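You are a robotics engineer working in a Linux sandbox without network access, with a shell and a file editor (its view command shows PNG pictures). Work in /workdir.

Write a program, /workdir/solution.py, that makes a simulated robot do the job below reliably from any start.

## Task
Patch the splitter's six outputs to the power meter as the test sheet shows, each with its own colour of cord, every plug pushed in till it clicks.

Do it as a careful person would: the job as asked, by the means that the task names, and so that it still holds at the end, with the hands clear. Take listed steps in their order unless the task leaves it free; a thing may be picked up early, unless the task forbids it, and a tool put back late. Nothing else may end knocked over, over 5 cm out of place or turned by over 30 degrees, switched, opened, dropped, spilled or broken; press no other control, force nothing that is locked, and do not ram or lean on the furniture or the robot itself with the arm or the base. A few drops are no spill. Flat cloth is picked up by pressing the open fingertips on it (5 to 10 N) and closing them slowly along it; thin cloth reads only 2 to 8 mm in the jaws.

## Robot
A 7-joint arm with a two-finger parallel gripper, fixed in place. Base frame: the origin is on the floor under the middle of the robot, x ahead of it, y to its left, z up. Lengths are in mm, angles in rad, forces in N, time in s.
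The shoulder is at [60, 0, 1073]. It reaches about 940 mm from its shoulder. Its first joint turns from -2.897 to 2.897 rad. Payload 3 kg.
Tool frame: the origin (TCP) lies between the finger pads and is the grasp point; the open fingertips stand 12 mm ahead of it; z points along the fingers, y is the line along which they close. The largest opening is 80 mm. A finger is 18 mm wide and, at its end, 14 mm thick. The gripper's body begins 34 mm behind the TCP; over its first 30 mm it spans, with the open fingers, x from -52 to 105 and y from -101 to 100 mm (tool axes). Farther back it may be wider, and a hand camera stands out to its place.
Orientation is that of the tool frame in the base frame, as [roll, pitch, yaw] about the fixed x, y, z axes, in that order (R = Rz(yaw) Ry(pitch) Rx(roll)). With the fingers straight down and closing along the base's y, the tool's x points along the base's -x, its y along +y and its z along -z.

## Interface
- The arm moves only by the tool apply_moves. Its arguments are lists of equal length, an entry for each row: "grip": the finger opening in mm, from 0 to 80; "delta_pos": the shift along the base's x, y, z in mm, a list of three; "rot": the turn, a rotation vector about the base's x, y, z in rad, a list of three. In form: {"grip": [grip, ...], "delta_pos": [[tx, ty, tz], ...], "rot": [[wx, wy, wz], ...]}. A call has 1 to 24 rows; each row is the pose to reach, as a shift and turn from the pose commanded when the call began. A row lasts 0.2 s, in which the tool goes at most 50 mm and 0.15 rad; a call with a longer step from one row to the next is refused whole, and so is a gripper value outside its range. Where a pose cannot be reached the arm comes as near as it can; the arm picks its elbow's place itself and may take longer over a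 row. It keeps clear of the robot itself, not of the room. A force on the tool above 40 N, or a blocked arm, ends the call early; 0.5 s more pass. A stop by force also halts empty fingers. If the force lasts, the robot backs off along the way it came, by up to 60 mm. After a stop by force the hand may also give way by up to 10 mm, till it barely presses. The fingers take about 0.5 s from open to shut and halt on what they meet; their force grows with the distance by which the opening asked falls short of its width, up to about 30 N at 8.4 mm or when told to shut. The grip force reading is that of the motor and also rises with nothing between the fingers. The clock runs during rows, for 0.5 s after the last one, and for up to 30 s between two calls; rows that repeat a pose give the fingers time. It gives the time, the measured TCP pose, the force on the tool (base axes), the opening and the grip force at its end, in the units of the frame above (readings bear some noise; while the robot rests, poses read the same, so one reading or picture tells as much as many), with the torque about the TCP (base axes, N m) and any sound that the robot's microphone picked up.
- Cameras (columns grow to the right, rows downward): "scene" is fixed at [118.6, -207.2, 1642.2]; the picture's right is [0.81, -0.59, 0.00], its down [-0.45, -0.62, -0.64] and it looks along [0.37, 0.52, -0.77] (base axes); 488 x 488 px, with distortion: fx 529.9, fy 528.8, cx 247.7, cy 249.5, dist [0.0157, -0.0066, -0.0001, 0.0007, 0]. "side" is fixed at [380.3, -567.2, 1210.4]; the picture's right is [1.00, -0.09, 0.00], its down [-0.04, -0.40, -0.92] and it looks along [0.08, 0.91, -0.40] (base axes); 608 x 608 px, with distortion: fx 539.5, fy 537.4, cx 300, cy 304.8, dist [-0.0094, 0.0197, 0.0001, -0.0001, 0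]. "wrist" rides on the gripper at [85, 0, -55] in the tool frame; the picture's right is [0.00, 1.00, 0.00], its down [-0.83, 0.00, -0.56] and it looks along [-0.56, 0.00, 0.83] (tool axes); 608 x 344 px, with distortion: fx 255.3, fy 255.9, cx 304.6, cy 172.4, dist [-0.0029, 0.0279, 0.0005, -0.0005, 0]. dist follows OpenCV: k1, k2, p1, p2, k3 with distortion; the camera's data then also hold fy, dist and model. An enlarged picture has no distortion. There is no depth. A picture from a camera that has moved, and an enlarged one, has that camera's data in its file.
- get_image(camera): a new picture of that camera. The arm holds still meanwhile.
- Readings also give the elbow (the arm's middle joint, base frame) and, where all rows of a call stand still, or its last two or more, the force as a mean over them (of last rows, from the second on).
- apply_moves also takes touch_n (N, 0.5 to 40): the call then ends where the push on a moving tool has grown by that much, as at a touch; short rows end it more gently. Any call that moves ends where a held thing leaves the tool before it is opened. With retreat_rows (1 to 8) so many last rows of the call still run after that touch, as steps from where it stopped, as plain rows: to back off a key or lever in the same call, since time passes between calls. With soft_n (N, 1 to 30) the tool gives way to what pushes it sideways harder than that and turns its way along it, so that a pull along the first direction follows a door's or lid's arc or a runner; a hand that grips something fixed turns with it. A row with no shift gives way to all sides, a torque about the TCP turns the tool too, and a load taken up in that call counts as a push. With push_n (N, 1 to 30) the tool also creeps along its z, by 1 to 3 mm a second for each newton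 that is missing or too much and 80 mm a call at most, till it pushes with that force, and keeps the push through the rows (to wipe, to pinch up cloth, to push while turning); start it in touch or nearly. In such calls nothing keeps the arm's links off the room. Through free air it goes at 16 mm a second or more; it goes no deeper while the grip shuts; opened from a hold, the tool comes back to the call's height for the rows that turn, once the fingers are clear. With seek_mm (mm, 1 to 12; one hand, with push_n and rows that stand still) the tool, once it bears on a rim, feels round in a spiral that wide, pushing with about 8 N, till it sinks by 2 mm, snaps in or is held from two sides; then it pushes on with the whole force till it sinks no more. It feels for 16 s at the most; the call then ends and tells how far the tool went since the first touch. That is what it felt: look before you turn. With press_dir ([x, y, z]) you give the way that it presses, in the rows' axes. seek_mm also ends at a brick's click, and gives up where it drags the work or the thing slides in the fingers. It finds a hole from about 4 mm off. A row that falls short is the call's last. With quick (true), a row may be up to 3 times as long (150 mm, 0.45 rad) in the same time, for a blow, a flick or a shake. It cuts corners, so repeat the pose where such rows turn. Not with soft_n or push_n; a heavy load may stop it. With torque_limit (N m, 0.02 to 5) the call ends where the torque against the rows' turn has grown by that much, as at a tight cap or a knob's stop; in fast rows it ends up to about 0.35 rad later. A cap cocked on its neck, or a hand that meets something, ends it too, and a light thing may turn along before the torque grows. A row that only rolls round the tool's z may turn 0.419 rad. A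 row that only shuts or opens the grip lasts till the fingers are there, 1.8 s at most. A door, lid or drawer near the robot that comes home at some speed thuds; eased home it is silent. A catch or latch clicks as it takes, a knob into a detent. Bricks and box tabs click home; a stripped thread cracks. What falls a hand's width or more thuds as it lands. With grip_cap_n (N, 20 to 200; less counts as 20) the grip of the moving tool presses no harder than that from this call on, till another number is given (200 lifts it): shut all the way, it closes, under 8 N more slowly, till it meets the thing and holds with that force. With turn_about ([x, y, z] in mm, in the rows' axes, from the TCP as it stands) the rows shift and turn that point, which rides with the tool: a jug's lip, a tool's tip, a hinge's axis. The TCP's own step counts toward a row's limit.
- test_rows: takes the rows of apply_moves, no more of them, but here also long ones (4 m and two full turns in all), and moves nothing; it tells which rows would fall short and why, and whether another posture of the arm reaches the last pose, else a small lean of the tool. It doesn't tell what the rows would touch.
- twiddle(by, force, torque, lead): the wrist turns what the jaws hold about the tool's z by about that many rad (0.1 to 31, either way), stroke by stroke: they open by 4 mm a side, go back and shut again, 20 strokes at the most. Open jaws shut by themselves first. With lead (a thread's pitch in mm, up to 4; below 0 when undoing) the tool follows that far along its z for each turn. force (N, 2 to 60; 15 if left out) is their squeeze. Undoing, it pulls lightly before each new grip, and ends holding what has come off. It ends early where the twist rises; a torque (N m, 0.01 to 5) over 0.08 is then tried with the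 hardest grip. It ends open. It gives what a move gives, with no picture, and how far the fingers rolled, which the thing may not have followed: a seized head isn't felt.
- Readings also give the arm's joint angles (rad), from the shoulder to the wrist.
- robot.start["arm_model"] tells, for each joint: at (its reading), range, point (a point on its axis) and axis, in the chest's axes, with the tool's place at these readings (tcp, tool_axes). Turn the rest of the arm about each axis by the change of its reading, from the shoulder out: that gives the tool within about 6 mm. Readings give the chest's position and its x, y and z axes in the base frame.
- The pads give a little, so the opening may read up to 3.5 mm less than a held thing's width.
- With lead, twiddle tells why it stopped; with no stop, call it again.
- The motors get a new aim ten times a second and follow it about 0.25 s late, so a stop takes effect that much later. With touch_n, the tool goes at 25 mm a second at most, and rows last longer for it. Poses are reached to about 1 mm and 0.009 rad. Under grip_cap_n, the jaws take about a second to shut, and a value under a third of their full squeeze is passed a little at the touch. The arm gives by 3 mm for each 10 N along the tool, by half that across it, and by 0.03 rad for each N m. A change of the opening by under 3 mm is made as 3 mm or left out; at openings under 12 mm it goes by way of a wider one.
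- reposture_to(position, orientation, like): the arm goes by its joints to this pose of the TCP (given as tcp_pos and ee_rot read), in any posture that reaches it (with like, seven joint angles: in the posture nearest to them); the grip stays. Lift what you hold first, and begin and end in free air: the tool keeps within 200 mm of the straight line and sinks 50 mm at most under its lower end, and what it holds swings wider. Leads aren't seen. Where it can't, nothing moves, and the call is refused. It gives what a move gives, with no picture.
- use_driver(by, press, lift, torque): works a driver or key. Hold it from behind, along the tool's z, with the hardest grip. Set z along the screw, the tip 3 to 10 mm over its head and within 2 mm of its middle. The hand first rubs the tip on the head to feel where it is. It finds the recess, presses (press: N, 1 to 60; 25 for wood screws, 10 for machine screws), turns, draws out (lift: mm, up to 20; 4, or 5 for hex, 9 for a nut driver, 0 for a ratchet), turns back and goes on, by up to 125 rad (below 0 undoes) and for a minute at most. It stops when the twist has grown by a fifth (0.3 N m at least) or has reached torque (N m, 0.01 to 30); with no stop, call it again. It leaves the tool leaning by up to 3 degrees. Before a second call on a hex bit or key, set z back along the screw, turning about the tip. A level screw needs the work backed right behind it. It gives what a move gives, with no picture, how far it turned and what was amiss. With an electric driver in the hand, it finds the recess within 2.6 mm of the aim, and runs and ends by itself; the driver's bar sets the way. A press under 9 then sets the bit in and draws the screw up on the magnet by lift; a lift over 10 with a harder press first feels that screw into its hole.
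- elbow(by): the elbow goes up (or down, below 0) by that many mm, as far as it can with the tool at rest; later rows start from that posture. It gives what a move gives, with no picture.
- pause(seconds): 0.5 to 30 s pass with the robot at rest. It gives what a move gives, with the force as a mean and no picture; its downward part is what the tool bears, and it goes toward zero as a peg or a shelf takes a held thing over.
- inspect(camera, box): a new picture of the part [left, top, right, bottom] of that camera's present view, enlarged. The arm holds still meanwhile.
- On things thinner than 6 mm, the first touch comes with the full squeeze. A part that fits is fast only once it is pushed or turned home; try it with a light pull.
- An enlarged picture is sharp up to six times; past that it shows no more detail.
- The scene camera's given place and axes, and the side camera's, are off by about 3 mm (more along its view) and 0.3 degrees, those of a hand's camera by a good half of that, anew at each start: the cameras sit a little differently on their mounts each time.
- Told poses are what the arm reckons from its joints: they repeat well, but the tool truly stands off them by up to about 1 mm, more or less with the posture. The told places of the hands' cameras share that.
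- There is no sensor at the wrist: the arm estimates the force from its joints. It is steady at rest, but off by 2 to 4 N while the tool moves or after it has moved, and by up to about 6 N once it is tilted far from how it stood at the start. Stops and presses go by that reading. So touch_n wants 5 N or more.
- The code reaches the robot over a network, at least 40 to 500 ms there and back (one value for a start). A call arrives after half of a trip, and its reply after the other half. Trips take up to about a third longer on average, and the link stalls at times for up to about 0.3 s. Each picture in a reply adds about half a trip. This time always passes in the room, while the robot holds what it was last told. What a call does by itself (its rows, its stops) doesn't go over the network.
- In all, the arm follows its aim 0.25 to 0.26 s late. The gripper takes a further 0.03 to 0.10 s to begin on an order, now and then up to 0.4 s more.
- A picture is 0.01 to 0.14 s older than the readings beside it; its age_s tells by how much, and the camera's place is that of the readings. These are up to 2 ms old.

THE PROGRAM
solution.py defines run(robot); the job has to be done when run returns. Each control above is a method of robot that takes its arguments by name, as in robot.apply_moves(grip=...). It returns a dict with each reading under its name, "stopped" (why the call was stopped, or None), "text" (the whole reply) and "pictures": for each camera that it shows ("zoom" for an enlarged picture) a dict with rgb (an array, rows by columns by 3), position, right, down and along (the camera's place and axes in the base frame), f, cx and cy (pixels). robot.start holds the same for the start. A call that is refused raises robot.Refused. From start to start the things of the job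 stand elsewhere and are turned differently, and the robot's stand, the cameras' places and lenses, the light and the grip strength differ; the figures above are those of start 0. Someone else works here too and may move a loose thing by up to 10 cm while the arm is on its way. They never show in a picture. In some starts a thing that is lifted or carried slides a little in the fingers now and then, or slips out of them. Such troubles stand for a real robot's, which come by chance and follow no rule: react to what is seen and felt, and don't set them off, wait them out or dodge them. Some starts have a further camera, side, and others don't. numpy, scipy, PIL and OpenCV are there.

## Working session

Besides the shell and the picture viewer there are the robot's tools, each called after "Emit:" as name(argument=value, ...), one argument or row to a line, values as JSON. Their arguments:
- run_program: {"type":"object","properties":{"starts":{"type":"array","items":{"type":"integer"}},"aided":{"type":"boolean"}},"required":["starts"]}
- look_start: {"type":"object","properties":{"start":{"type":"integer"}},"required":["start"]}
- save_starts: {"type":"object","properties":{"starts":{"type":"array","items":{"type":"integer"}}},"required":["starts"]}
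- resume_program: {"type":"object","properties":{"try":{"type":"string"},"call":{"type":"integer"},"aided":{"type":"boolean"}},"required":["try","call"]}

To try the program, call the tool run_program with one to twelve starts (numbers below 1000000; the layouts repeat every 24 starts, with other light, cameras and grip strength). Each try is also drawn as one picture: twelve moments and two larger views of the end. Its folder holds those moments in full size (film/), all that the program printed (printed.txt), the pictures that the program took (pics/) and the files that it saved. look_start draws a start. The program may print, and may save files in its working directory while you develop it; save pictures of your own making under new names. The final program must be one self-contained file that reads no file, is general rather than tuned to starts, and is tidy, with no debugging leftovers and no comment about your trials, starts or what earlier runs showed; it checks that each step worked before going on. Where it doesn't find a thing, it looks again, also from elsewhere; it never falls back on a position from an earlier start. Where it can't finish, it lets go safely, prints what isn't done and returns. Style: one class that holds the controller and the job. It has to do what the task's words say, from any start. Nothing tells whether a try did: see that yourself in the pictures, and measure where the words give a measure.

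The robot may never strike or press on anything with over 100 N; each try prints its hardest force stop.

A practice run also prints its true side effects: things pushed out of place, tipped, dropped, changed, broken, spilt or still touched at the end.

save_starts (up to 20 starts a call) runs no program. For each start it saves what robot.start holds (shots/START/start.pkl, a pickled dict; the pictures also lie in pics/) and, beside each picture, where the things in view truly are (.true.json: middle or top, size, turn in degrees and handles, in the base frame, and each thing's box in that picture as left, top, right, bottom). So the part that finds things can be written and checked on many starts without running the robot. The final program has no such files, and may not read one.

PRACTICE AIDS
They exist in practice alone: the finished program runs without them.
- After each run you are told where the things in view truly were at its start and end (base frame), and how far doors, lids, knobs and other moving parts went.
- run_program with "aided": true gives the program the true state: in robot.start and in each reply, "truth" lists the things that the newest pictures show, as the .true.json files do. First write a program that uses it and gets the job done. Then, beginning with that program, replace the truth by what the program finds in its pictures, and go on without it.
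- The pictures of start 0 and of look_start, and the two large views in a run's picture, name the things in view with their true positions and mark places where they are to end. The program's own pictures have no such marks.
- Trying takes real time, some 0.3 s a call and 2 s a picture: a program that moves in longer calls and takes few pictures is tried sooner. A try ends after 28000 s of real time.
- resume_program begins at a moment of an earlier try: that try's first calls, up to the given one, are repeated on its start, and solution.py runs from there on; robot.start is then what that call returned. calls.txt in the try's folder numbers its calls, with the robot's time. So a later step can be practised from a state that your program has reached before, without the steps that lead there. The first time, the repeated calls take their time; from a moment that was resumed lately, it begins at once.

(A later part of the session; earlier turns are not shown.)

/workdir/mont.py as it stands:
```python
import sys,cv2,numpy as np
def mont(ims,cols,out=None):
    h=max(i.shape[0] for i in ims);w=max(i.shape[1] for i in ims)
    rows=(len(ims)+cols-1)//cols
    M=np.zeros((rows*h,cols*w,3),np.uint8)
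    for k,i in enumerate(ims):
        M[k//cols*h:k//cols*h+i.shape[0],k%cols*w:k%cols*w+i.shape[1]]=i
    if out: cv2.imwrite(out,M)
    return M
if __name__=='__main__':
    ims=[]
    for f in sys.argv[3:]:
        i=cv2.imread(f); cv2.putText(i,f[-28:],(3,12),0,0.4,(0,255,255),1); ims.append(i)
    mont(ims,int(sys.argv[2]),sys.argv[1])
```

View /workdir/v/a.png

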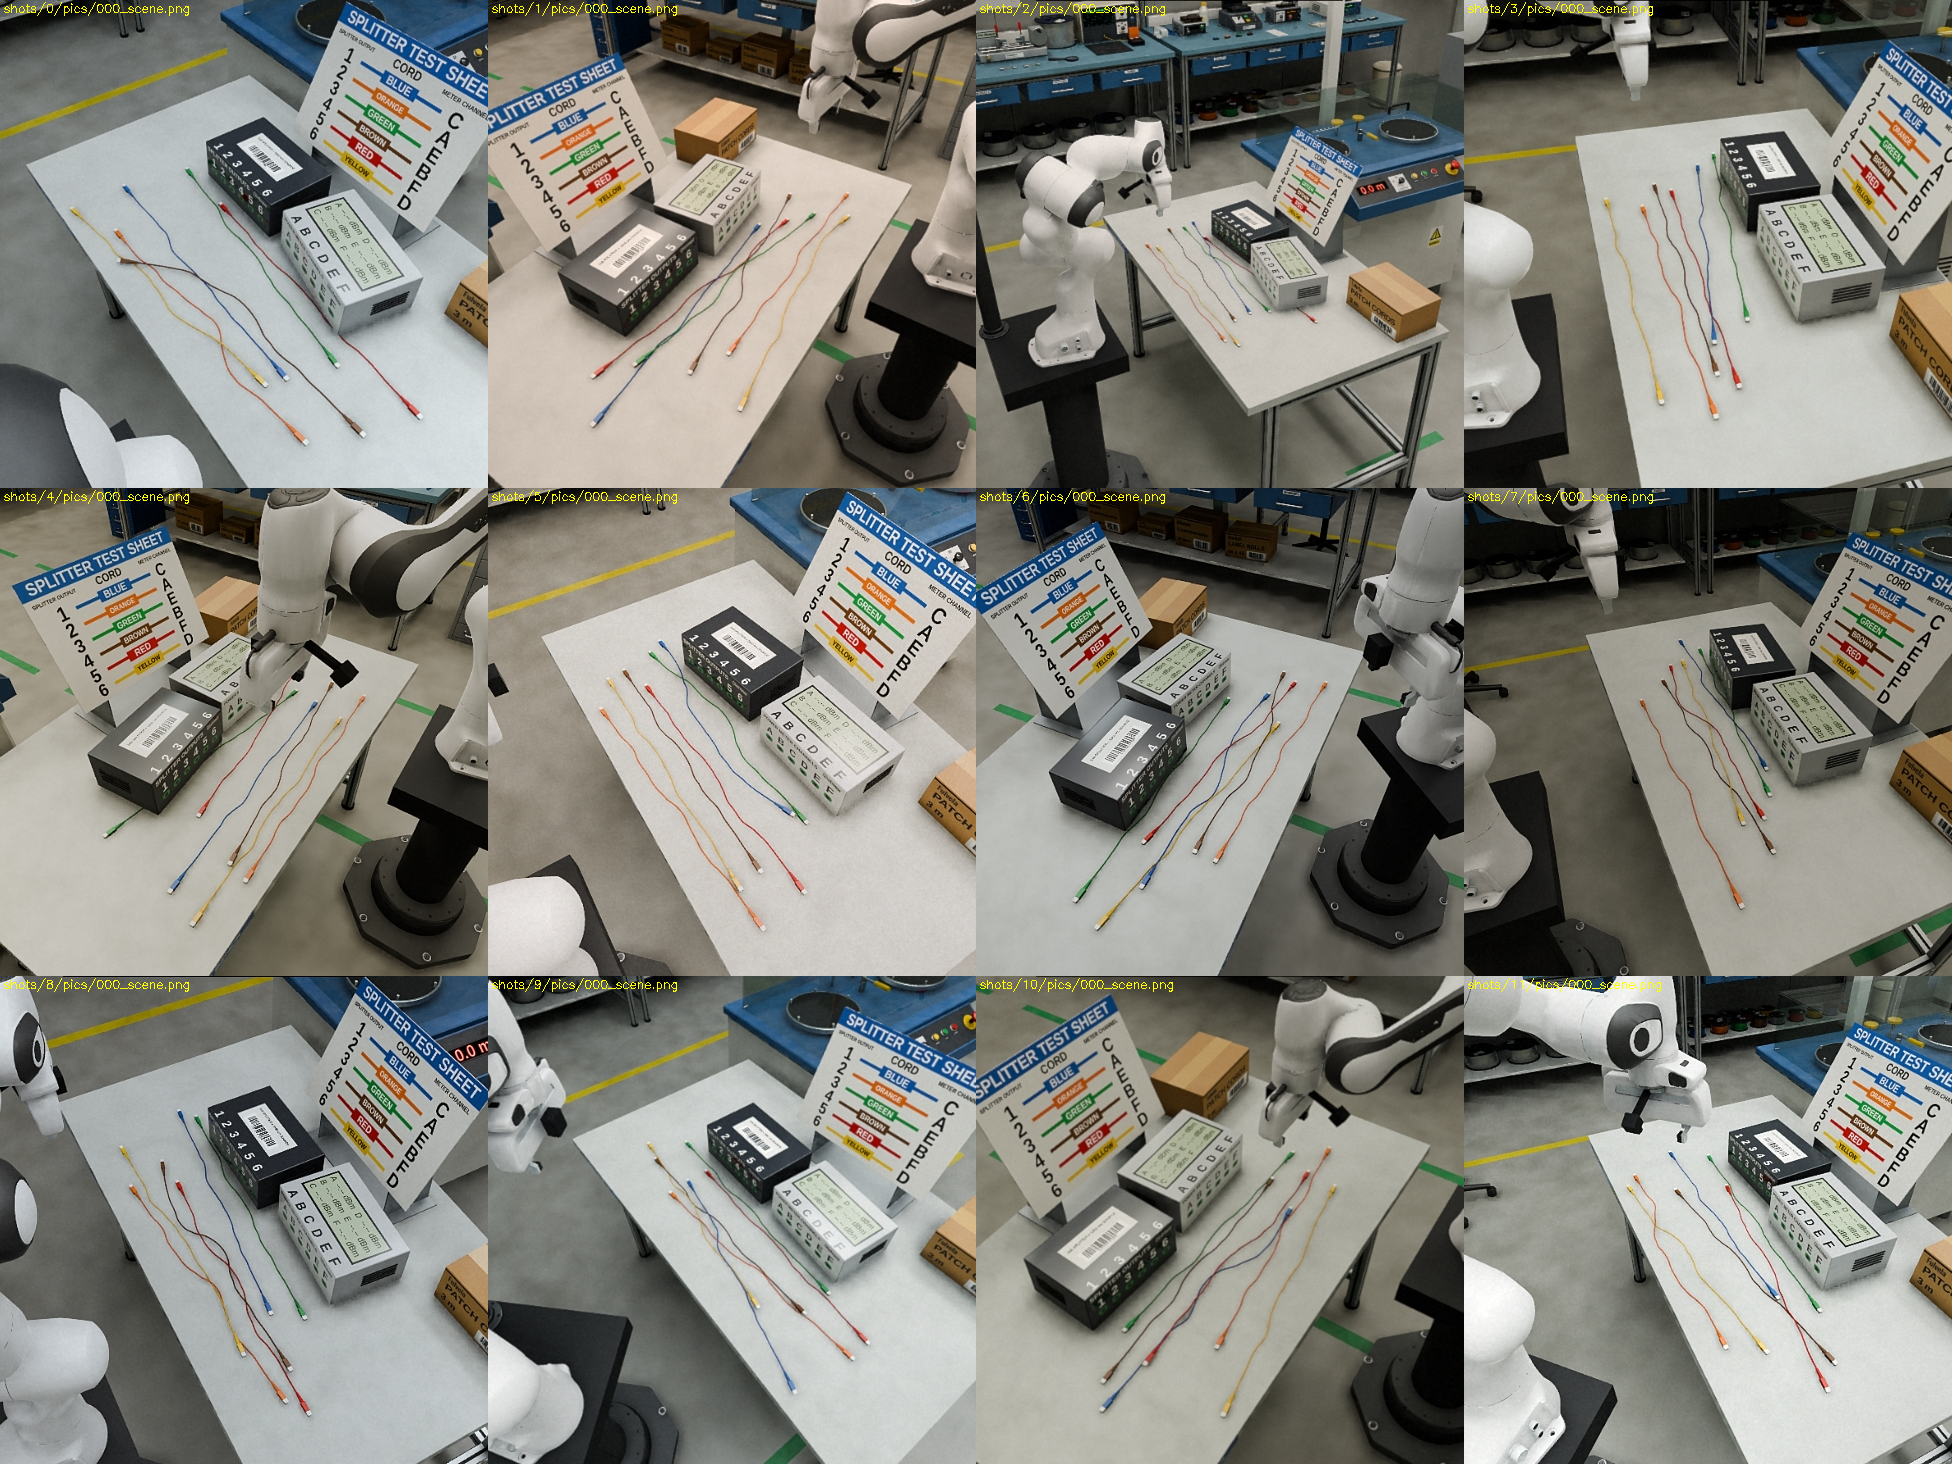

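View /workdir/v/b.png

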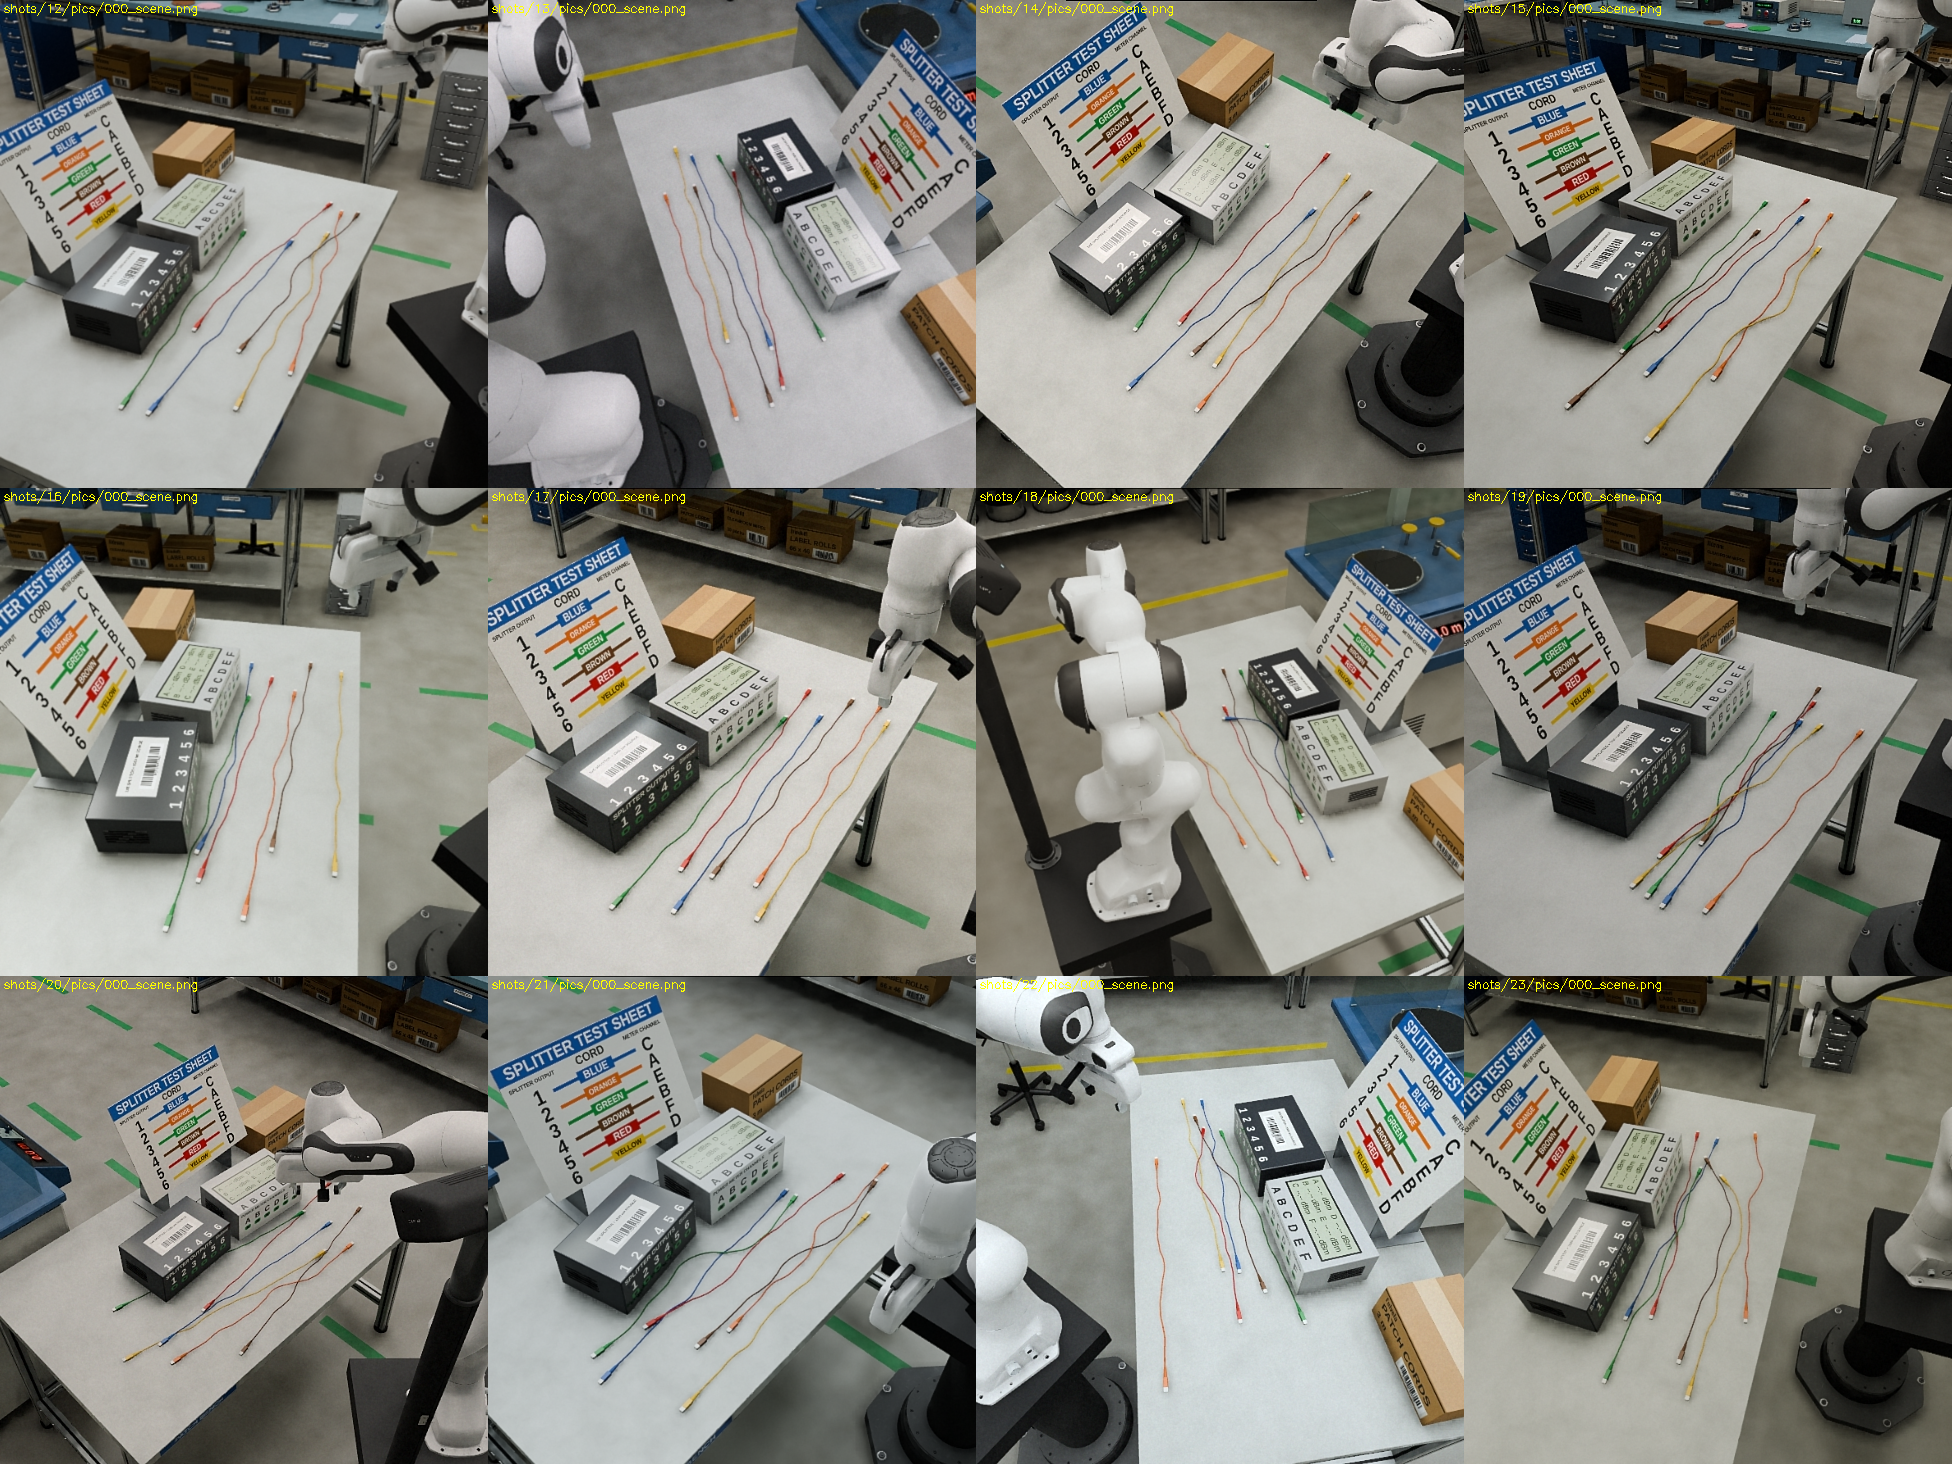

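```bash
cd /workdir; python3 - <<'E'
import json
names=set()
for s in range(40):
    T={}
    for c in ['scene','side','wrist']:
        for t in json.load(open(f'shots/{s}/pics/000_{c}.true.json'))['things']:
            T[(t['name'],tuple(t['centre']))]=t; names.add(t['name'])
    if s<26:
      print(s,' | '.join(f"{t['name'][:3]} {t['centre'][0]:.0f},{t['centre'][1]:.0f},{t['centre'][2]:.0f} y{t.get('yaw')} t{t.get('tilt')}" for t in T.values() if 'plug' in t['name']))
print(names)
E
cat > solution.py <<'E'
import numpy as np, cv2
from scipy.spatial.transform import Rotation as Ro
def run(robot):
    st=robot.start
    cur=[np.array(st['tcp_pos']),Ro.from_euler('xyz',st['ee_rot'])]
    def go(p,R,grip=80):
        p=np.array(p,float)
        d=p-cur[0]; w=(R*cur[1].inv()).as_rotvec()
        n=max(1,int(np.ceil(max(np.linalg.norm(d)/45,np.linalg.norm(w)/0.14))))
        r=robot.apply_moves(grip=[grip]*n,delta_pos=[(d*(k+1)/n).tolist() for k in range(n)],rot=[(w*(k+1)/n).tolist() for k in range(n)])
        print(r['text'],list(r['pictures']),r.get('truth'))
        cur[0]=p;cur[1]=R
        return r
    D=Ro.from_euler('xyz',[np.pi,0,np.pi])
    print(robot.start.get('truth'))
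    go([400,380,1050],D)
    robot.get_image(camera='wrist')
    go([500,380,1000],Ro.from_rotvec([0,-0.5,0])*D)
    robot.get_image(camera='wrist')
    go([480,380,850],D)
    robot.get_image(camera='wrist')
    go([540,480,830],D)
    robot.get_image(camera='wrist')
    r=robot.inspect(camera='wrist',box=[200,100,400,300])
    print(r['text'],{k:v for k,v in r['pictures']['zoom'].items() if k!='rgb'},r['pictures']['zoom']['rgb'].shape)
    go([540,250,830],D)
    robot.get_image(camera='wrist')
    robot.inspect(camera='wrist',box=[200,100,400,300])
    go([437,129,800],D)
    robot.get_image(camera='wrist')
    go([437,129,800],Ro.from_rotvec([0,0,-np.pi/2])*D)
    robot.get_image(camera='wrist')
    robot.inspect(camera='wrist',box=[255,120,355,220])
E
```

```text
0 blu 436,725,744 y0.0 t90 | blu 437,129,744 y-180.0 t90 | ora 352,603,744 y2.0 t90 | ora 388,18,744 y-173.0 t90 | gre 592,688,744 y-6.0 t90 | gre 533,94,744 y174.0 t90 | bro 331,525,746 y45.0 t88 | bro 477,-28,744 y-176.0 t90 | red 592,533,744 y-1.0 t90 | red 581,-63,744 y179.0 t90
1 blu 472,744,744 y3.0 t90 | blu 504,149,744 y-177.0 t90 | ora 350,488,744 y1.0 t90 | ora 362,-109,744 y-179.0 t90 | gre 488,612,745 y-12.0 t88 | gre 405,24,744 y172.0 t90 | bro 392,565,744 y10.0 t90 | bro 496,-17,744 y-169.0 t90 | red 539,675,744 y-8.0 t90 | red 454,89,745 y172.0 t88
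2 blu 666,487,744 y-8.0 t90 | blu 579,-104,744 y172.0 t90 | ora 443,408,744 y0.0 t90 | ora 442,-188,744 y180.0 t90 | gre 619,465,744 y1.0 t90 | gre 635,-126,744 y-178.0 t90 | bro 561,479,744 y-4.0 t90 | bro 517,-115,744 y176.0 t90 | red 660,353,744 y6.0 t90 | red 735,-239,744 y-173.0 t90
3 blu 568,603,744 y-11.0 t90 | blu 458,17,745 y169.0 t88 | ora 398,450,744 y1.0 t90 | ora 413,-146,744 y-179.0 t90 | gre 625,649,744 y-9.0 t90 | gre 535,59,744 y171.0 t90 | bro 443,539,744 y0.0 t90 | bro 439,-58,744 y180.0 t90 | red 479,502,744 y-1.0 t90 | red 470,-94,744 y179.0 t90
4 blu 417,668,744 y2.0 t90 | blu 442,72,744 y-178.0 t90 | ora 313,573,744 y3.0 t90 | ora 344,-23,744 y-177.0 t90 | gre 602,650,744 y-8.0 t90 | gre 514,60,744 y173.0 t89 | bro 360,560,744 y8.0 t90 | bro 441,-31,744 y-172.0 t90 | red 480,505,744 y8.0 t90 | red 563,-86,744 y-172.0 t90
5 blu 592,655,744 y3.0 t90 | blu 581,71,744 y-160.0 t90 | ora 361,512,744 y4.0 t90 | ora 407,-83,744 y-176.0 t90 | gre 551,628,744 y8.0 t90 | gre 601,42,744 y-177.0 t90 | bro 461,603,744 y0.0 t90 | bro 464,7,744 y-180.0 t90 | red 488,524,744 y2.0 t90 | red 511,-70,744 y-179.0 t90
6 blu 788,129,745 y-45.0 t89 | blu 368,-286,744 y127.0 t90 | ora 639,124,744 y-48.0 t90 | ora 196,-276,744 y132.0 t90 | gre 907,114,744 y-46.0 t90 | gre 478,-300,744 y134.0 t90 | bro 673,90,744 y-42.0 t90 | bro 285,-356,744 y139.0 t90 | red 761,38,744 y-55.0 t90 | red 277,-307,744 y128.0 t90
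7 blu 655,638,744 y0.0 t90 | blu 651,44,744 y175.0 t90 | ora 450,364,744 y1.0 t90 | ora 458,-232,744 y-179.0 t90 | gre 694,563,744 y-7.0 t90 | gre 623,-28,744 y173.0 t90 | bro 534,437,744 y2.0 t90 | bro 560,-156,744 y-180.0 t90 | red 575,504,744 y-9.0 t90 | red 580,-80,744 y-179.0 t90
8 blu 587,666,744 y-7.0 t90 | blu 513,74,744 y173.0 t90 | ora 386,485,744 y5.0 t90 | ora 442,-103,744 y-174.0 t90 | gre 618,627,744 y-5.0 t90 | gre 568,33,744 y175.0 t90 | bro 475,526,744 y-17.0 t90 | bro 484,-51,744 y-179.0 t90 | red 485,447,744 y-4.0 t90 | red 471,-143,744 y179.0 t90
9 blu 230,625,744 y34.0 t90 | blu 540,118,744 y-148.0 t90 | ora 194,578,744 y49.0 t90 | ora 654,199,744 y-130.0 t90 | gre 197,783,744 y43.0 t90 | gre 606,349,744 y-137.0 t90 | bro 120,701,745 y45.0 t88 | bro 549,289,745 y-134.0 t92 | red 278,671,744 y44.0 t90 | red 690,240,744 y-136.0 t90
10 blu 498,758,744 y-1.0 t90 | blu 455,178,744 y-173.0 t90 | ora 399,537,744 y7.0 t90 | ora 475,-55,744 y-173.0 t90 | gre 569,605,744 y-2.0 t90 | gre 547,9,744 y178.0 t90 | bro 534,714,744 y2.0 t90 | bro 541,117,744 y-176.0 t91 | red 491,642,745 y1.0 t90 | red 479,49,744 y-174.0 t90
11 blu 894,73,744 y-45.0 t90 | blu 477,-353,744 y137.0 t90 | ora 746,120,744 y-44.0 t90 | ora 322,-287,744 y133.0 t90 | gre 917,-45,744 y-48.0 t90 | gre 476,-446,744 y132.0 t90 | bro 726,-21,744 y-38.0 t90 | bro 361,-492,744 y142.0 t90 | red 790,-146,744 y-55.0 t90 | red 305,-492,744 y126.0 t90
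12 blu 56,785,744 y42.0 t90 | blu 453,340,744 y-138.0 t90 | ora 58,503,744 y53.0 t90 | ora 534,149,744 y-129.0 t90 | gre 89,832,744 y49.0 t90 | gre 536,438,744 y-131.0 t90 | bro 147,574,744 y39.0 t90 | bro 513,112,744 y-140.0 t90 | red 243,645,744 y47.0 t90 | red 588,161,744 y-147.0 t90
13 blu 458,676,744 y0.0 t90 | blu 455,79,744 y177.0 t90 | ora 342,561,744 y-2.0 t90 | ora 326,-36,744 y178.0 t90 | gre 536,651,744 y4.0 t90 | gre 577,56,744 y-176.0 t90 | bro 430,560,744 y-2.0 t90 | bro 408,-36,744 y178.0 t90 | red 554,574,744 y-10.0 t89 | red 448,-12,744 y168.0 t90
14 blu 727,-483,744 y-94.0 t90 | blu 133,-439,744 y86.0 t90 | ora 675,-342,744 y-90.0 t90 | ora 79,-344,744 y90.0 t90 | gre 618,-568,744 y-82.0 t90 | gre 28,-656,744 y98.0 t90 | bro 586,-426,744 y-97.0 t90 | bro -4,-359,744 y84.0 t90 | red 548,-499,744 y-89.0 t90 | red -49,-512,744 y91.0 t90
15 blu 565,533,744 y-1.0 t90 | blu 553,-64,744 y179.0 t90 | ora 462,476,744 y2.0 t90 | ora 492,-118,744 y-177.0 t90 | gre 637,517,744 y3.0 t90 | gre 668,-79,744 y-177.0 t90 | bro 631,656,744 y-1.0 t90 | bro 619,59,744 y179.0 t90 | red 613,438,744 y-3.0 t90 | red 578,-158,744 y177.0 t90
16 blu 420,593,744 y34.0 t90 | blu 847,178,744 y-132.0 t90 | ora 267,596,744 y43.0 t90 | ora 675,161,744 y-137.0 t90 | gre 325,711,744 y43.0 t90 | gre 729,273,746 y-140.0 t90 | bro 346,477,744 y43.0 t90 | bro 752,40,744 y-137.0 t90 | red 369,621,744 y39.0 t90 | red 761,172,744 y-139.0 t90
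17 blu 606,469,744 y1.0 t90 | blu 617,-128,744 y-179.0 t90 | ora 510,345,744 y0.0 t90 | ora 510,-251,744 y180.0 t90 | gre 704,517,744 y-1.0 t90 | gre 688,-79,744 y179.0 t90 | bro 589,370,744 y-1.0 t90 | bro 578,-227,744 y179.0 t90 | red 648,386,744 y4.0 t90 | red 686,-209,744 y-176.0 t90
18 blu 456,425,748 y69.0 t90 | blu 491,-109,744 y171.0 t90 | ora 307,606,744 y0.0 t90 | ora 306,12,744 y180.0 t90 | gre 574,603,744 y-9.0 t90 | gre 474,25,744 y171.0 t91 | bro 525,629,744 y-9.0 t90 | bro 485,42,744 y-179.0 t89 | red 458,464,744 y-5.0 t92 | red 406,-130,744 y175.0 t90
19 blu 421,669,744 y3.0 t90 | blu 449,79,744 y-177.0 t90 | ora 351,641,744 y-4.0 t90 | ora 313,46,744 y176.0 t90 | gre 455,664,744 y2.0 t90 | gre 519,76,744 y-174.0 t90 | bro 441,510,744 y1.0 t90 | bro 471,-84,744 y-177.0 t90 | red 487,577,744 y-4.0 t90 | red 455,-12,744 y-180.0 t90
20 blu 221,671,744 y43.0 t89 | blu 622,229,744 y-138.0 t90 | ora 166,636,744 y39.0 t90 | ora 534,176,744 y-135.0 t90 | gre 329,798,744 y34.0 t90 | gre 667,307,747 y-145.0 t93 | bro 195,471,744 y55.0 t90 | bro 684,129,744 y-125.0 t90 | red 329,568,744 y51.0 t90 | red 803,207,744 y-127.0 t90
21 blu 497,723,744 y5.0 t90 | blu 554,131,744 y-174.0 t90 | ora 393,480,744 y3.0 t90 | ora 425,-107,744 y-176.0 t90 | gre 546,696,744 y-3.0 t90 | gre 524,131,744 y-170.0 t90 | bro 413,550,744 y0.0 t90 | bro 411,-38,744 y-171.0 t90 | red 518,585,745 y-9.0 t88 | red 489,-6,744 y178.0 t90
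22 blu 872,169,744 y-43.0 t90 | blu 462,-262,744 y136.0 t90 | ora 591,110,744 y-46.0 t90 | ora 160,-302,744 y134.0 t90 | gre 796,34,744 y-36.0 t90 | gre 442,-446,744 y144.0 t90 | bro 800,137,744 y-36.0 t90 | bro 453,-337,744 y144.0 t90 | red 768,84,746 y-54.0 t88 | red 363,-336,744 y135.0 t90
23 blu 669,343,744 y-3.0 t90 | blu 642,-250,744 y179.0 t90 | ora 419,272,744 y11.0 t90 | ora 532,-307,744 y-164.0 t90 | gre 656,481,744 y0.0 t90 | gre 653,-112,744 y178.0 t89 | bro 525,400,744 y-1.0 t90 | bro 639,-159,747 y-139.0 t95 | red 619,323,744 y3.0 t90 | red 706,-260,744 y-171.0 t90
24 blu 436,725,744 y0.0 t90 | blu 437,129,744 y-180.0 t90 | ora 352,603,744 y2.0 t90 | ora 388,18,744 y-173.0 t90 | gre 592,687,744 y-6.0 t90 | gre 533,94,744 y174.0 t90 | bro 331,525,746 y45.0 t88 | bro 477,-28,744 y-176.0 t90 | red 592,533,744 y-1.0 t90 | red 581,-64,744 y179.0 t90
25 blu 472,744,744 y3.0 t90 | blu 504,149,744 y-177.0 t90 | ora 350,488,744 y1.0 t90 | ora 362,-109,744 y-179.0 t90 | gre 488,612,745 y-12.0 t88 | gre 405,24,744 y172.0 t90 | bro 393,565,744 y10.0 t90 | bro 496,-17,744 y-169.0 t90 | red 539,675,744 y-8.0 t90 | red 454,89,745 y172.0 t88
{'brown patch cord', 'orange patch cord', 'orange plug', 'red patch cord', 'green patch cord', 'red plug', 'brown plug', 'yellow patch cord', 'blue plug', 'blue patch cord', 'green plug'}
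```

Emit:
run_program(
  starts=[0],
  aided=true,
)

```text
start 0: the program ran to its end; ended at 15 s after 17 calls; force stops 0; side effects: none; picture: runs/004_start0/film.png
truly, at the start (base frame, mm): blue patch cord middle [435.0, 427.0, 742.0]; blue plug middle [436.0, 725.0, 744.0], turned 0.0 degrees; blue plug middle [437.0, 129.0, 744.0], turned -180.0 degrees; orange patch cord middle [374.0, 309.0, 742.0]; orange plug middle [352.0, 603.0, 744.0], turned 2.0 degrees; orange plug middle [388.0, 18.0, 744.0], turned -173.0 degrees; green patch cord middle [562.0, 391.0, 742.0]; green plug middle [592.0, 688.0, 744.0], turned -6.0 degrees; green plug middle [533.0, 94.0, 744.0], turned 174.0 degrees; brown patch cord middle [445.0, 264.0, 743.0]; brown plug middle [331.0, 525.0, 746.0], turned 45.0 degrees; brown plug middle [477.0, -28.0, 744.0], turned -176.0 degrees; red patch cord middle [586.0, 235.0, 742.0]; red plug middle [592.0, 533.0, 744.0], turned -1.0 degrees; red plug middle [581.0, -63.0, 744.0], turned 179.0 degrees; yellow patch cord middle [346.0, 433.0, 742.0]
truly, at the end (base frame, mm): blue patch cord middle [435.0, 427.0, 742.0]; blue plug middle [436.0, 725.0, 744.0], turned 0.0 degrees; blue plug middle [437.0, 129.0, 744.0], turned -180.0 degrees; orange patch cord middle [374.0, 309.0, 742.0]; orange plug middle [352.0, 603.0, 744.0], turned 2.0 degrees; orange plug middle [388.0, 18.0, 744.0], turned -173.0 degrees; green patch cord middle [562.0, 391.0, 742.0]; green plug middle [592.0, 688.0, 744.0], turned -6.0 degrees; green plug middle [533.0, 94.0, 744.0], turned 174.0 degrees; brown patch cord middle [445.0, 264.0, 743.0]; brown plug middle [331.0, 525.0, 746.0], turned 45.0 degrees; brown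 plug middle [477.0, -28.0, 744.0], turned -176.0 degrees; red patch cord middle [586.0, 235.0, 742.0]; red plug middle [592.0, 533.0, 744.0], turned -1.0 degrees; red plug middle [581.0, -63.0, 744.0], turned 179.0 degrees; yellow patch cord middle [346.0, 433.0, 742.0]
[0.0, 0.0, 1.0]] [] [{'name': 'blue patch cord', 'centre': [435.0, 427.0, 742.0], 'corners': [[437.0, 152.0, 744.0], [436.0, 702.0, 744.0], [436.0, 702.0, 744.0], [437.0, 152.0, 744.0]], 'top_z': 744.0}, {'name': 'blue plug', 'centre': [436.0, 725.0, 744.0], 'size': [9.0, 8.0, 50.0], 'yaw': 0.0, 'tilt': 90, 'foot_top_z': [740.0, 748.0]}, {'name': 'blue plug', 'centre': [437.0, 129.0, 744.0], 'size': [9.0, 8.0, 50.0], 'yaw': -180.0, 'tilt': 90, 'foot_top_z': [740.0, 748.0]}, {'name': 'orange patch cord', 'centre': [374.0, 309.0, 742.0], 'corners': [[385.0, 41.0, 744.0], [353.0, 580.0, 744.0], [353.0, 580.0, 744.0], [385.0, 41.0, 744.0]], 'top_z': 744.0}, {'name': 'orange plug', 'centre': [352.0, 603.0, 744.0], 'size': [9.0, 8.0, 50.0], 'yaw': 2.0, 'tilt': 90, 'foot_top_z': [740.0, 748.0]}, {'name': 'orange plug', 'centre': [388.0, 18.0, 744.0], 'size': [9.0, 8.0, 50.0], 'yaw': -173.0, 'tilt': 90, 'foot_top_z': [740.0, 748.0]}, {'name': 'green patch cord', 'centre': [562.0, 391.0, 742.0], 'corners': [[590.0, 664.0, 744.0], [590.0, 664.0, 744.0], [535.0, 117.0, 744.0], [535.0, 117.0, 744.0]], 'top_z': 744.0}, {'name': 'green plug', 'centre': [592.0, 688.0, 744.0], 'size': [9.0, 8.0, 50.0], 'yaw': -6.0, 'tilt': 90, 'foot_top_z': [740.0, 748.0]}, {'name': 'green plug', 'centre': [533.0, 94.0, 744.0], 'size': [9.0, 8.0, 50.0], 'yaw': 174.0, 'tilt': 90, 'foot_top_z': [740.0, 748.0]}, {'name': 'brown patch cord', 'centre': [445.0, 264.0, 743.0], 'corners': [[475.0, -5.0, 744.0], [347.0, 508.0, 747.0], [347.0, 508.0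, 747.0], [475.0, -5.0, 744.0]], 'top_z': 747.0}, {'name': 'brown plug', 'centre': [331.0, 525.0, 746.0], 'size': [9.0, 8.0, 50.0], 'yaw': 45.0, 'tilt': 88, 'foot_top_z': [740.0, 753.0]}, {'name': 'brown plug', 'centre': [477.0, -28.0, 744.0], 'size': [9.0, 8.0, 50.0], 'yaw': -176.0, 'tilt': 90, 'foot_top_z': [740.0, 748.0]}, {'name': 'red patch cord', 'centre': [586.0, 235.0, 742.0], 'corners': [[581.0, -40.0, 744.0], [592.0, 510.0, 744.0], [592.0, 510.0, 744.0], [581.0, -40.0, 744.0]], 'top_z': 744.0}, {'name': 'red plug', 'centre': [592.0, 533.0, 744.0], 'size': [9.0, 8.0, 50.0], 'yaw': -1.0, 'tilt': 90, 'foot_top_z': [740.0, 748.0]}, {'name': 'red plug', 'centre': [581.0, -63.0, 744.0], 'size': [9.0, 8.0, 50.0], 'yaw': 179.0, 'tilt': 90, 'foot_top_z': [740.0, 748.0]}, {'name': 'yellow patch cord', 'centre': [346.0, 433.0, 742.0], 'corners': [[393.0, 165.0, 744.0], [306.0, 704.0, 744.0], [306.0, 704.0, 744.0], [393.0, 165.0, 744.0]], 'top_z': 745.0}]
```

```bash
cd /workdir; ls runs/004_start0 runs/004_start0/pics; cat runs/004_start0/calls.txt | cut -c1-200; cut -c1-200 runs/004_start0/printed.txt | head -80; python3 mont.py v/a.png 3 runs/004_start0/pics/*_wrist.png; cat runs/004_start0/pics/*zoom.json
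```

```text
runs/004_start0:
calls.txt
film
film.png
pics
printed.txt
solution.py

runs/004_start0/pics:
000_scene.json
000_scene.png
000_side.json
000_side.png
000_wrist.json
000_wrist.png
002_wrist.json
002_wrist.png
005_wrist.json
005_wrist.png
007_wrist.json
007_wrist.png
009_wrist.json
009_wrist.png
010_zoom.json
010_zoom.png
012_wrist.json
012_wrist.png
013_zoom.json
013_zoom.png
016_wrist.json
016_wrist.png
018_wrist.json
018_wrist.png
019_zoom.json
019_zoom.png
1 3.0 s apply_moves
2 3.0 s get_image
3 5.2 s apply_moves
4 5.3 s get_image
5 6.7 s apply_moves
6 6.8 s get_image
7 8.0 s apply_moves
8 8.0 s get_image
9 8.1 s inspect
10 9.9 s apply_moves
11 10.0 s get_image
12 10.1 s inspect
13 11.6 s apply_moves
14 11.7 s get_image
15 14.7 s apply_moves
16 14.8 s get_image
17 14.8 s inspect
[{'name': 'blue patch cord', 'centre': [435.0, 427.0, 742.0], 'corners': [[437.0, 152.0, 744.0], [436.0, 702.0, 744.0], [436.0, 702.0, 744.0], [437.0, 152.0, 744.0]], 'top_z': 744.0}, {'name': 'blue p
time: 3.0
tcp_pos: [399.2, 380.4, 1050.4]
ee_rot: [3.14, 0.0, 3.141]
force: [0.5, -2.5, 1.6]
torque: [0.09, -0.04, 0.05]
grip_width: 80.0
finger_force: 0.1
joint angles: [0.984, -0.093, -0.14, 2.232, -0.014, 1.0, 0.853]
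elbow: [97.7, 37.0, 1395.1]
joints allow a turn about the tool's z of: [1.222, -4.538]
chest position: [0.3, 0.0, 1072.9]
chest axes: [[1.0, 0.0, -0.0001], [0.0, 1.0, 0.0], [0.0001, 0.0, 1.0]] [] [{'name': 'blue patch cord', 'centre': [435.0, 427.0, 742.0], 'corners': [[437.0, 152.0, 744.0], [436.0, 702.0, 744.0], [436.0
time: 5.2
tcp_pos: [500.3, 380.3, 1000.4]
ee_rot: [3.138, 0.495, 3.138]
force: [-1.0, -1.2, 1.8]
torque: [0.03, -0.03, 0.14]
grip_width: 80.0
finger_force: 0.0
joint angles: [0.904, 0.073, -0.164, 2.278, -0.682, 0.513, 1.302]
elbow: [135.1, 73.7, 1381.9]
joints allow a turn about the tool's z of: [0.698, -4.887]
chest position: [0.1, 0.0, 1072.9]
chest axes: [[1.0, 0.0, 0.0], [0.0, 1.0, 0.0], [0.0, 0.0, 1.0]] [] [{'name': 'blue patch cord', 'centre': [435.0, 427.0, 742.0], 'corners': [[437.0, 152.0, 744.0], [436.0, 702.0, 744.0], [436.0, 702.0
time: 6.7
tcp_pos: [479.8, 380.4, 849.2]
ee_rot: [-3.141, -0.002, 3.142]
force: [-0.4, -1.4, 2.7]
torque: [0.19, -0.22, -0.03]
grip_width: 80.0
finger_force: 0.1
joint angles: [0.747, 0.4, -0.01, 2.161, 0.01, 0.583, 0.73]
elbow: [205.9, 133.9, 1332.2]
joints allow a turn about the tool's z of: [1.92, -5.061]
chest position: [0.3, 0.0, 1072.9]
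chest axes: [[1.0, 0.0, -0.0001], [0.0, 1.0, 0.0], [0.0001, 0.0, 1.0]] [] [{'name': 'blue patch cord', 'centre': [435.0, 427.0, 742.0], 'corners': [[437.0, 152.0, 744.0], [436.0, 702.0, 744.0], [436.0
time: 8.0
tcp_pos: [539.3, 480.9, 830.5]
ee_rot: [-3.138, -0.002, -3.141]
force: [1.8, -1.1, 2.2]
torque: [0.16, -0.03, 0.09]
grip_width: 80.0
finger_force: 0.0
joint angles: [0.787, 0.707, 0.0, 1.677, -0.002, 0.761, 0.789]
elbow: [249.0, 190.0, 1260.0]
joints allow a turn about the tool's z of: [1.745, -4.887]
chest position: [0.2, 0.0, 1072.9]
chest axes: [[1.0, 0.0, 0.0], [0.0, 1.0, 0.0], [0.0, 0.0, 1.0]] [] [{'name': 'blue patch cord', 'centre': [435.0, 427.0, 742.0], 'corners': [[437.0, 152.0, 744.0], [436.0, 702.0, 744.0], [436.0, 702.0
1.73 times; it has an f, cx and cy of its own {'position': array([454.2, 480.5, 885.3]), 'right': array([-7.0e-04,  1.0e+00, -2.7e-03]), 'down': array([0.8281, 0.002 , 0.5605]), 'along': array([ 0.560
time: 9.9
tcp_pos: [539.3, 250.5, 829.8]
ee_rot: [3.138, 0.0, -3.14]
force: [-0.1, -2.0, 1.7]
torque: [0.05, -0.18, 0.08]
grip_width: 80.0
finger_force: 0.1
joint angles: [0.515, 0.389, -0.031, 2.253, 0.03, 0.497, 0.457]
elbow: [232.0, 94.0, 1334.0]
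joints allow a turn about the tool's z of: [2.269, -4.887]
chest position: [0.2, 0.1, 1072.9]
chest axes: [[1.0, 0.0, -0.0001], [0.0, 1.0, -0.0001], [0.0001, 0.0001, 1.0]] [] [{'name': 'blue patch cord', 'centre': [435.0, 427.0, 742.0], 'corners': [[437.0, 152.0, 744.0], [436.0, 702.0, 744.0],
time: 11.6
tcp_pos: [436.8, 128.9, 799.7]
ee_rot: [-3.141, 0.002, 3.14]
force: [-0.6, -1.3, 2.3]
torque: [0.1, -0.18, 0.03]
grip_width: 80.0
finger_force: 0.1
joint angles: [0.391, 0.215, -0.051, 2.712, 0.052, 0.213, 0.293]
elbow: [197.8, 52.0, 1363.9]
joints allow a turn about the tool's z of: [2.618, -4.712]
chest position: [0.2, 0.0, 1072.9]
chest axes: [[1.0, 0.0, 0.0], [0.0, 1.0, 0.0], [0.0, 0.0, 1.0]] [] [{'name': 'blue patch cord', 'centre': [435.0, 427.0, 742.0], 'corners': [[437.0, 152.0, 744.0], [436.0, 702.0, 744.0], [436.0, 702.0
time: 14.7
tcp_pos: [436.6, 129.0, 800.0]
ee_rot: [3.138, -0.003, 1.569]
force: [0.1, -1.1, 1.2]
torque: [-0.02, -0.07, 0.05]
grip_width: 80.0
{"position": [454.2, 480.5, 885.3], "right": [-0.0007, 1.0, -0.0027], "down": [0.8281, 0.002, 0.5605], "along": [0.5605, -0.0018, -0.8281], "f": 442.6, "cx": 311.7, "cy": 125.2, "age_s": 0.107}{"position": [454.5, 250.3, 885.2], "right": [-0.0005, 1.0, 0.0006], "down": [0.8272, 0.0002, 0.562], "along": [0.562, 0.0007, -0.8272], "f": 442.6, "cx": 311.7, "cy": 125.2, "age_s": 0.127}{"position": [436.4, 214.1, 855.4], "right": [1.0, 0.0006, 0.0021], "down": [-0.0006, -0.8281, 0.5606], "along": [0.002, -0.5606, -0.8281], "f": 884.1, "cx": 302.4, "cy": 180.9, "age_s": 0.134}
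```

View /workdir/v/a.png

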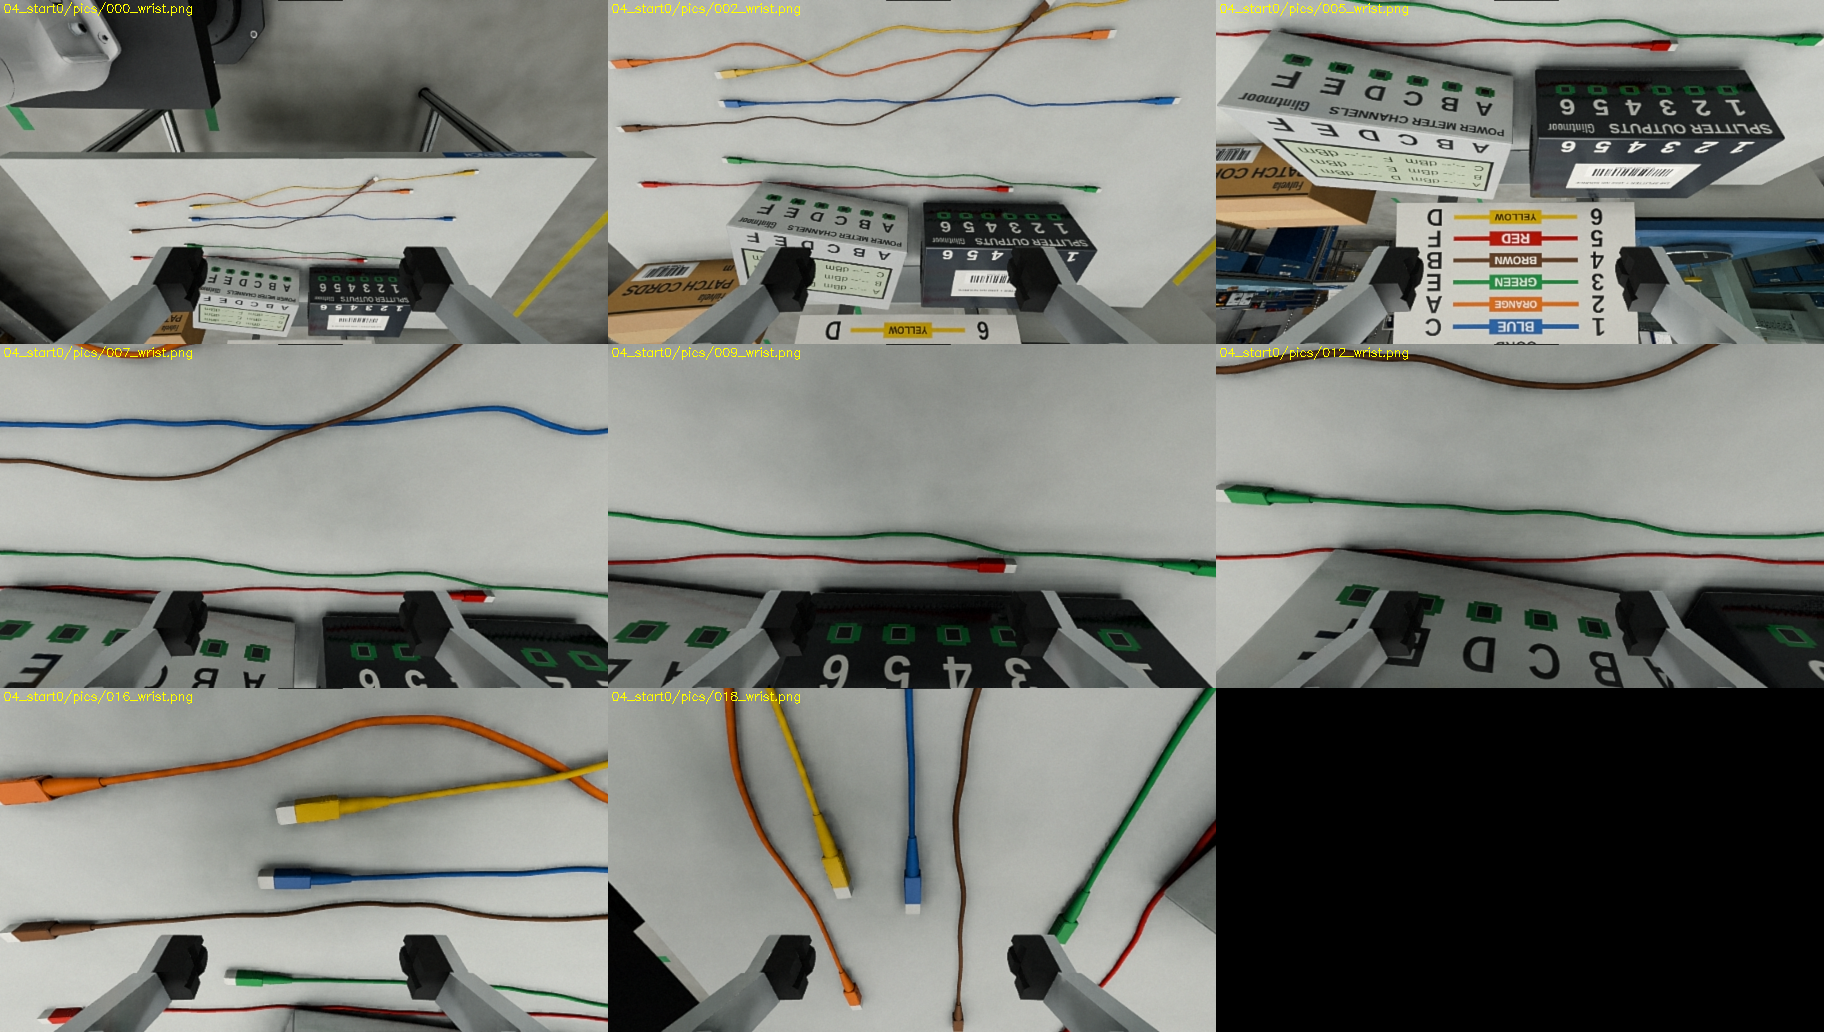

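```bash
cd /workdir; python3 - <<'E'
import cv2
from mont import mont
ims=[cv2.resize(cv2.imread(f'runs/004_start0/pics/{n}_zoom.png'),None,fx=1.5,fy=1.5,interpolation=cv2.INTER_CUBIC) for n in ['010','013','019']]
print([i.shape for i in ims])
mont(ims,2,'v/a.png')
E
grep -A3 "1.73 times" runs/004_start0/printed.txt | cut -c1-600; grep -B3 "1.73 times" runs/004_start0/printed.txt | cut -c1-300
```

```text
[(519, 912, 3), (519, 912, 3), (519, 912, 3)]
1.73 times; it has an f, cx and cy of its own {'position': array([454.2, 480.5, 885.3]), 'right': array([-7.0e-04,  1.0e+00, -2.7e-03]), 'down': array([0.8281, 0.002 , 0.5605]), 'along': array([ 0.5605, -0.0018, -0.8281]), 'f': 442.6, 'cx': 311.7, 'cy': 125.2, 'age_s': 0.107} (346, 608, 3)
time: 9.9
tcp_pos: [539.3, 250.5, 829.8]
ee_rot: [3.138, 0.0, -3.14]
joints allow a turn about the tool's z of: [1.745, -4.887]
chest position: [0.2, 0.0, 1072.9]
chest axes: [[1.0, 0.0, 0.0], [0.0, 1.0, 0.0], [0.0, 0.0, 1.0]] [] [{'name': 'blue patch cord', 'centre': [435.0, 427.0, 742.0], 'corners': [[437.0, 152.0, 744.0], [436.0, 702.0, 744.0], [436.0, 702.0, 744.0], [437.0, 152.0, 744.0]], 'top_z': 744.0}, {'name': 'blue plug', 'centre': [436.0, 725.0, 74
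1.73 times; it has an f, cx and cy of its own {'position': array([454.2, 480.5, 885.3]), 'right': array([-7.0e-04,  1.0e+00, -2.7e-03]), 'down': array([0.8281, 0.002 , 0.5605]), 'along': array([ 0.5605, -0.0018, -0.8281]), 'f': 442.6, 'cx': 311.7, 'cy': 125.2, 'age_s': 0.107} (346, 608, 3)
```

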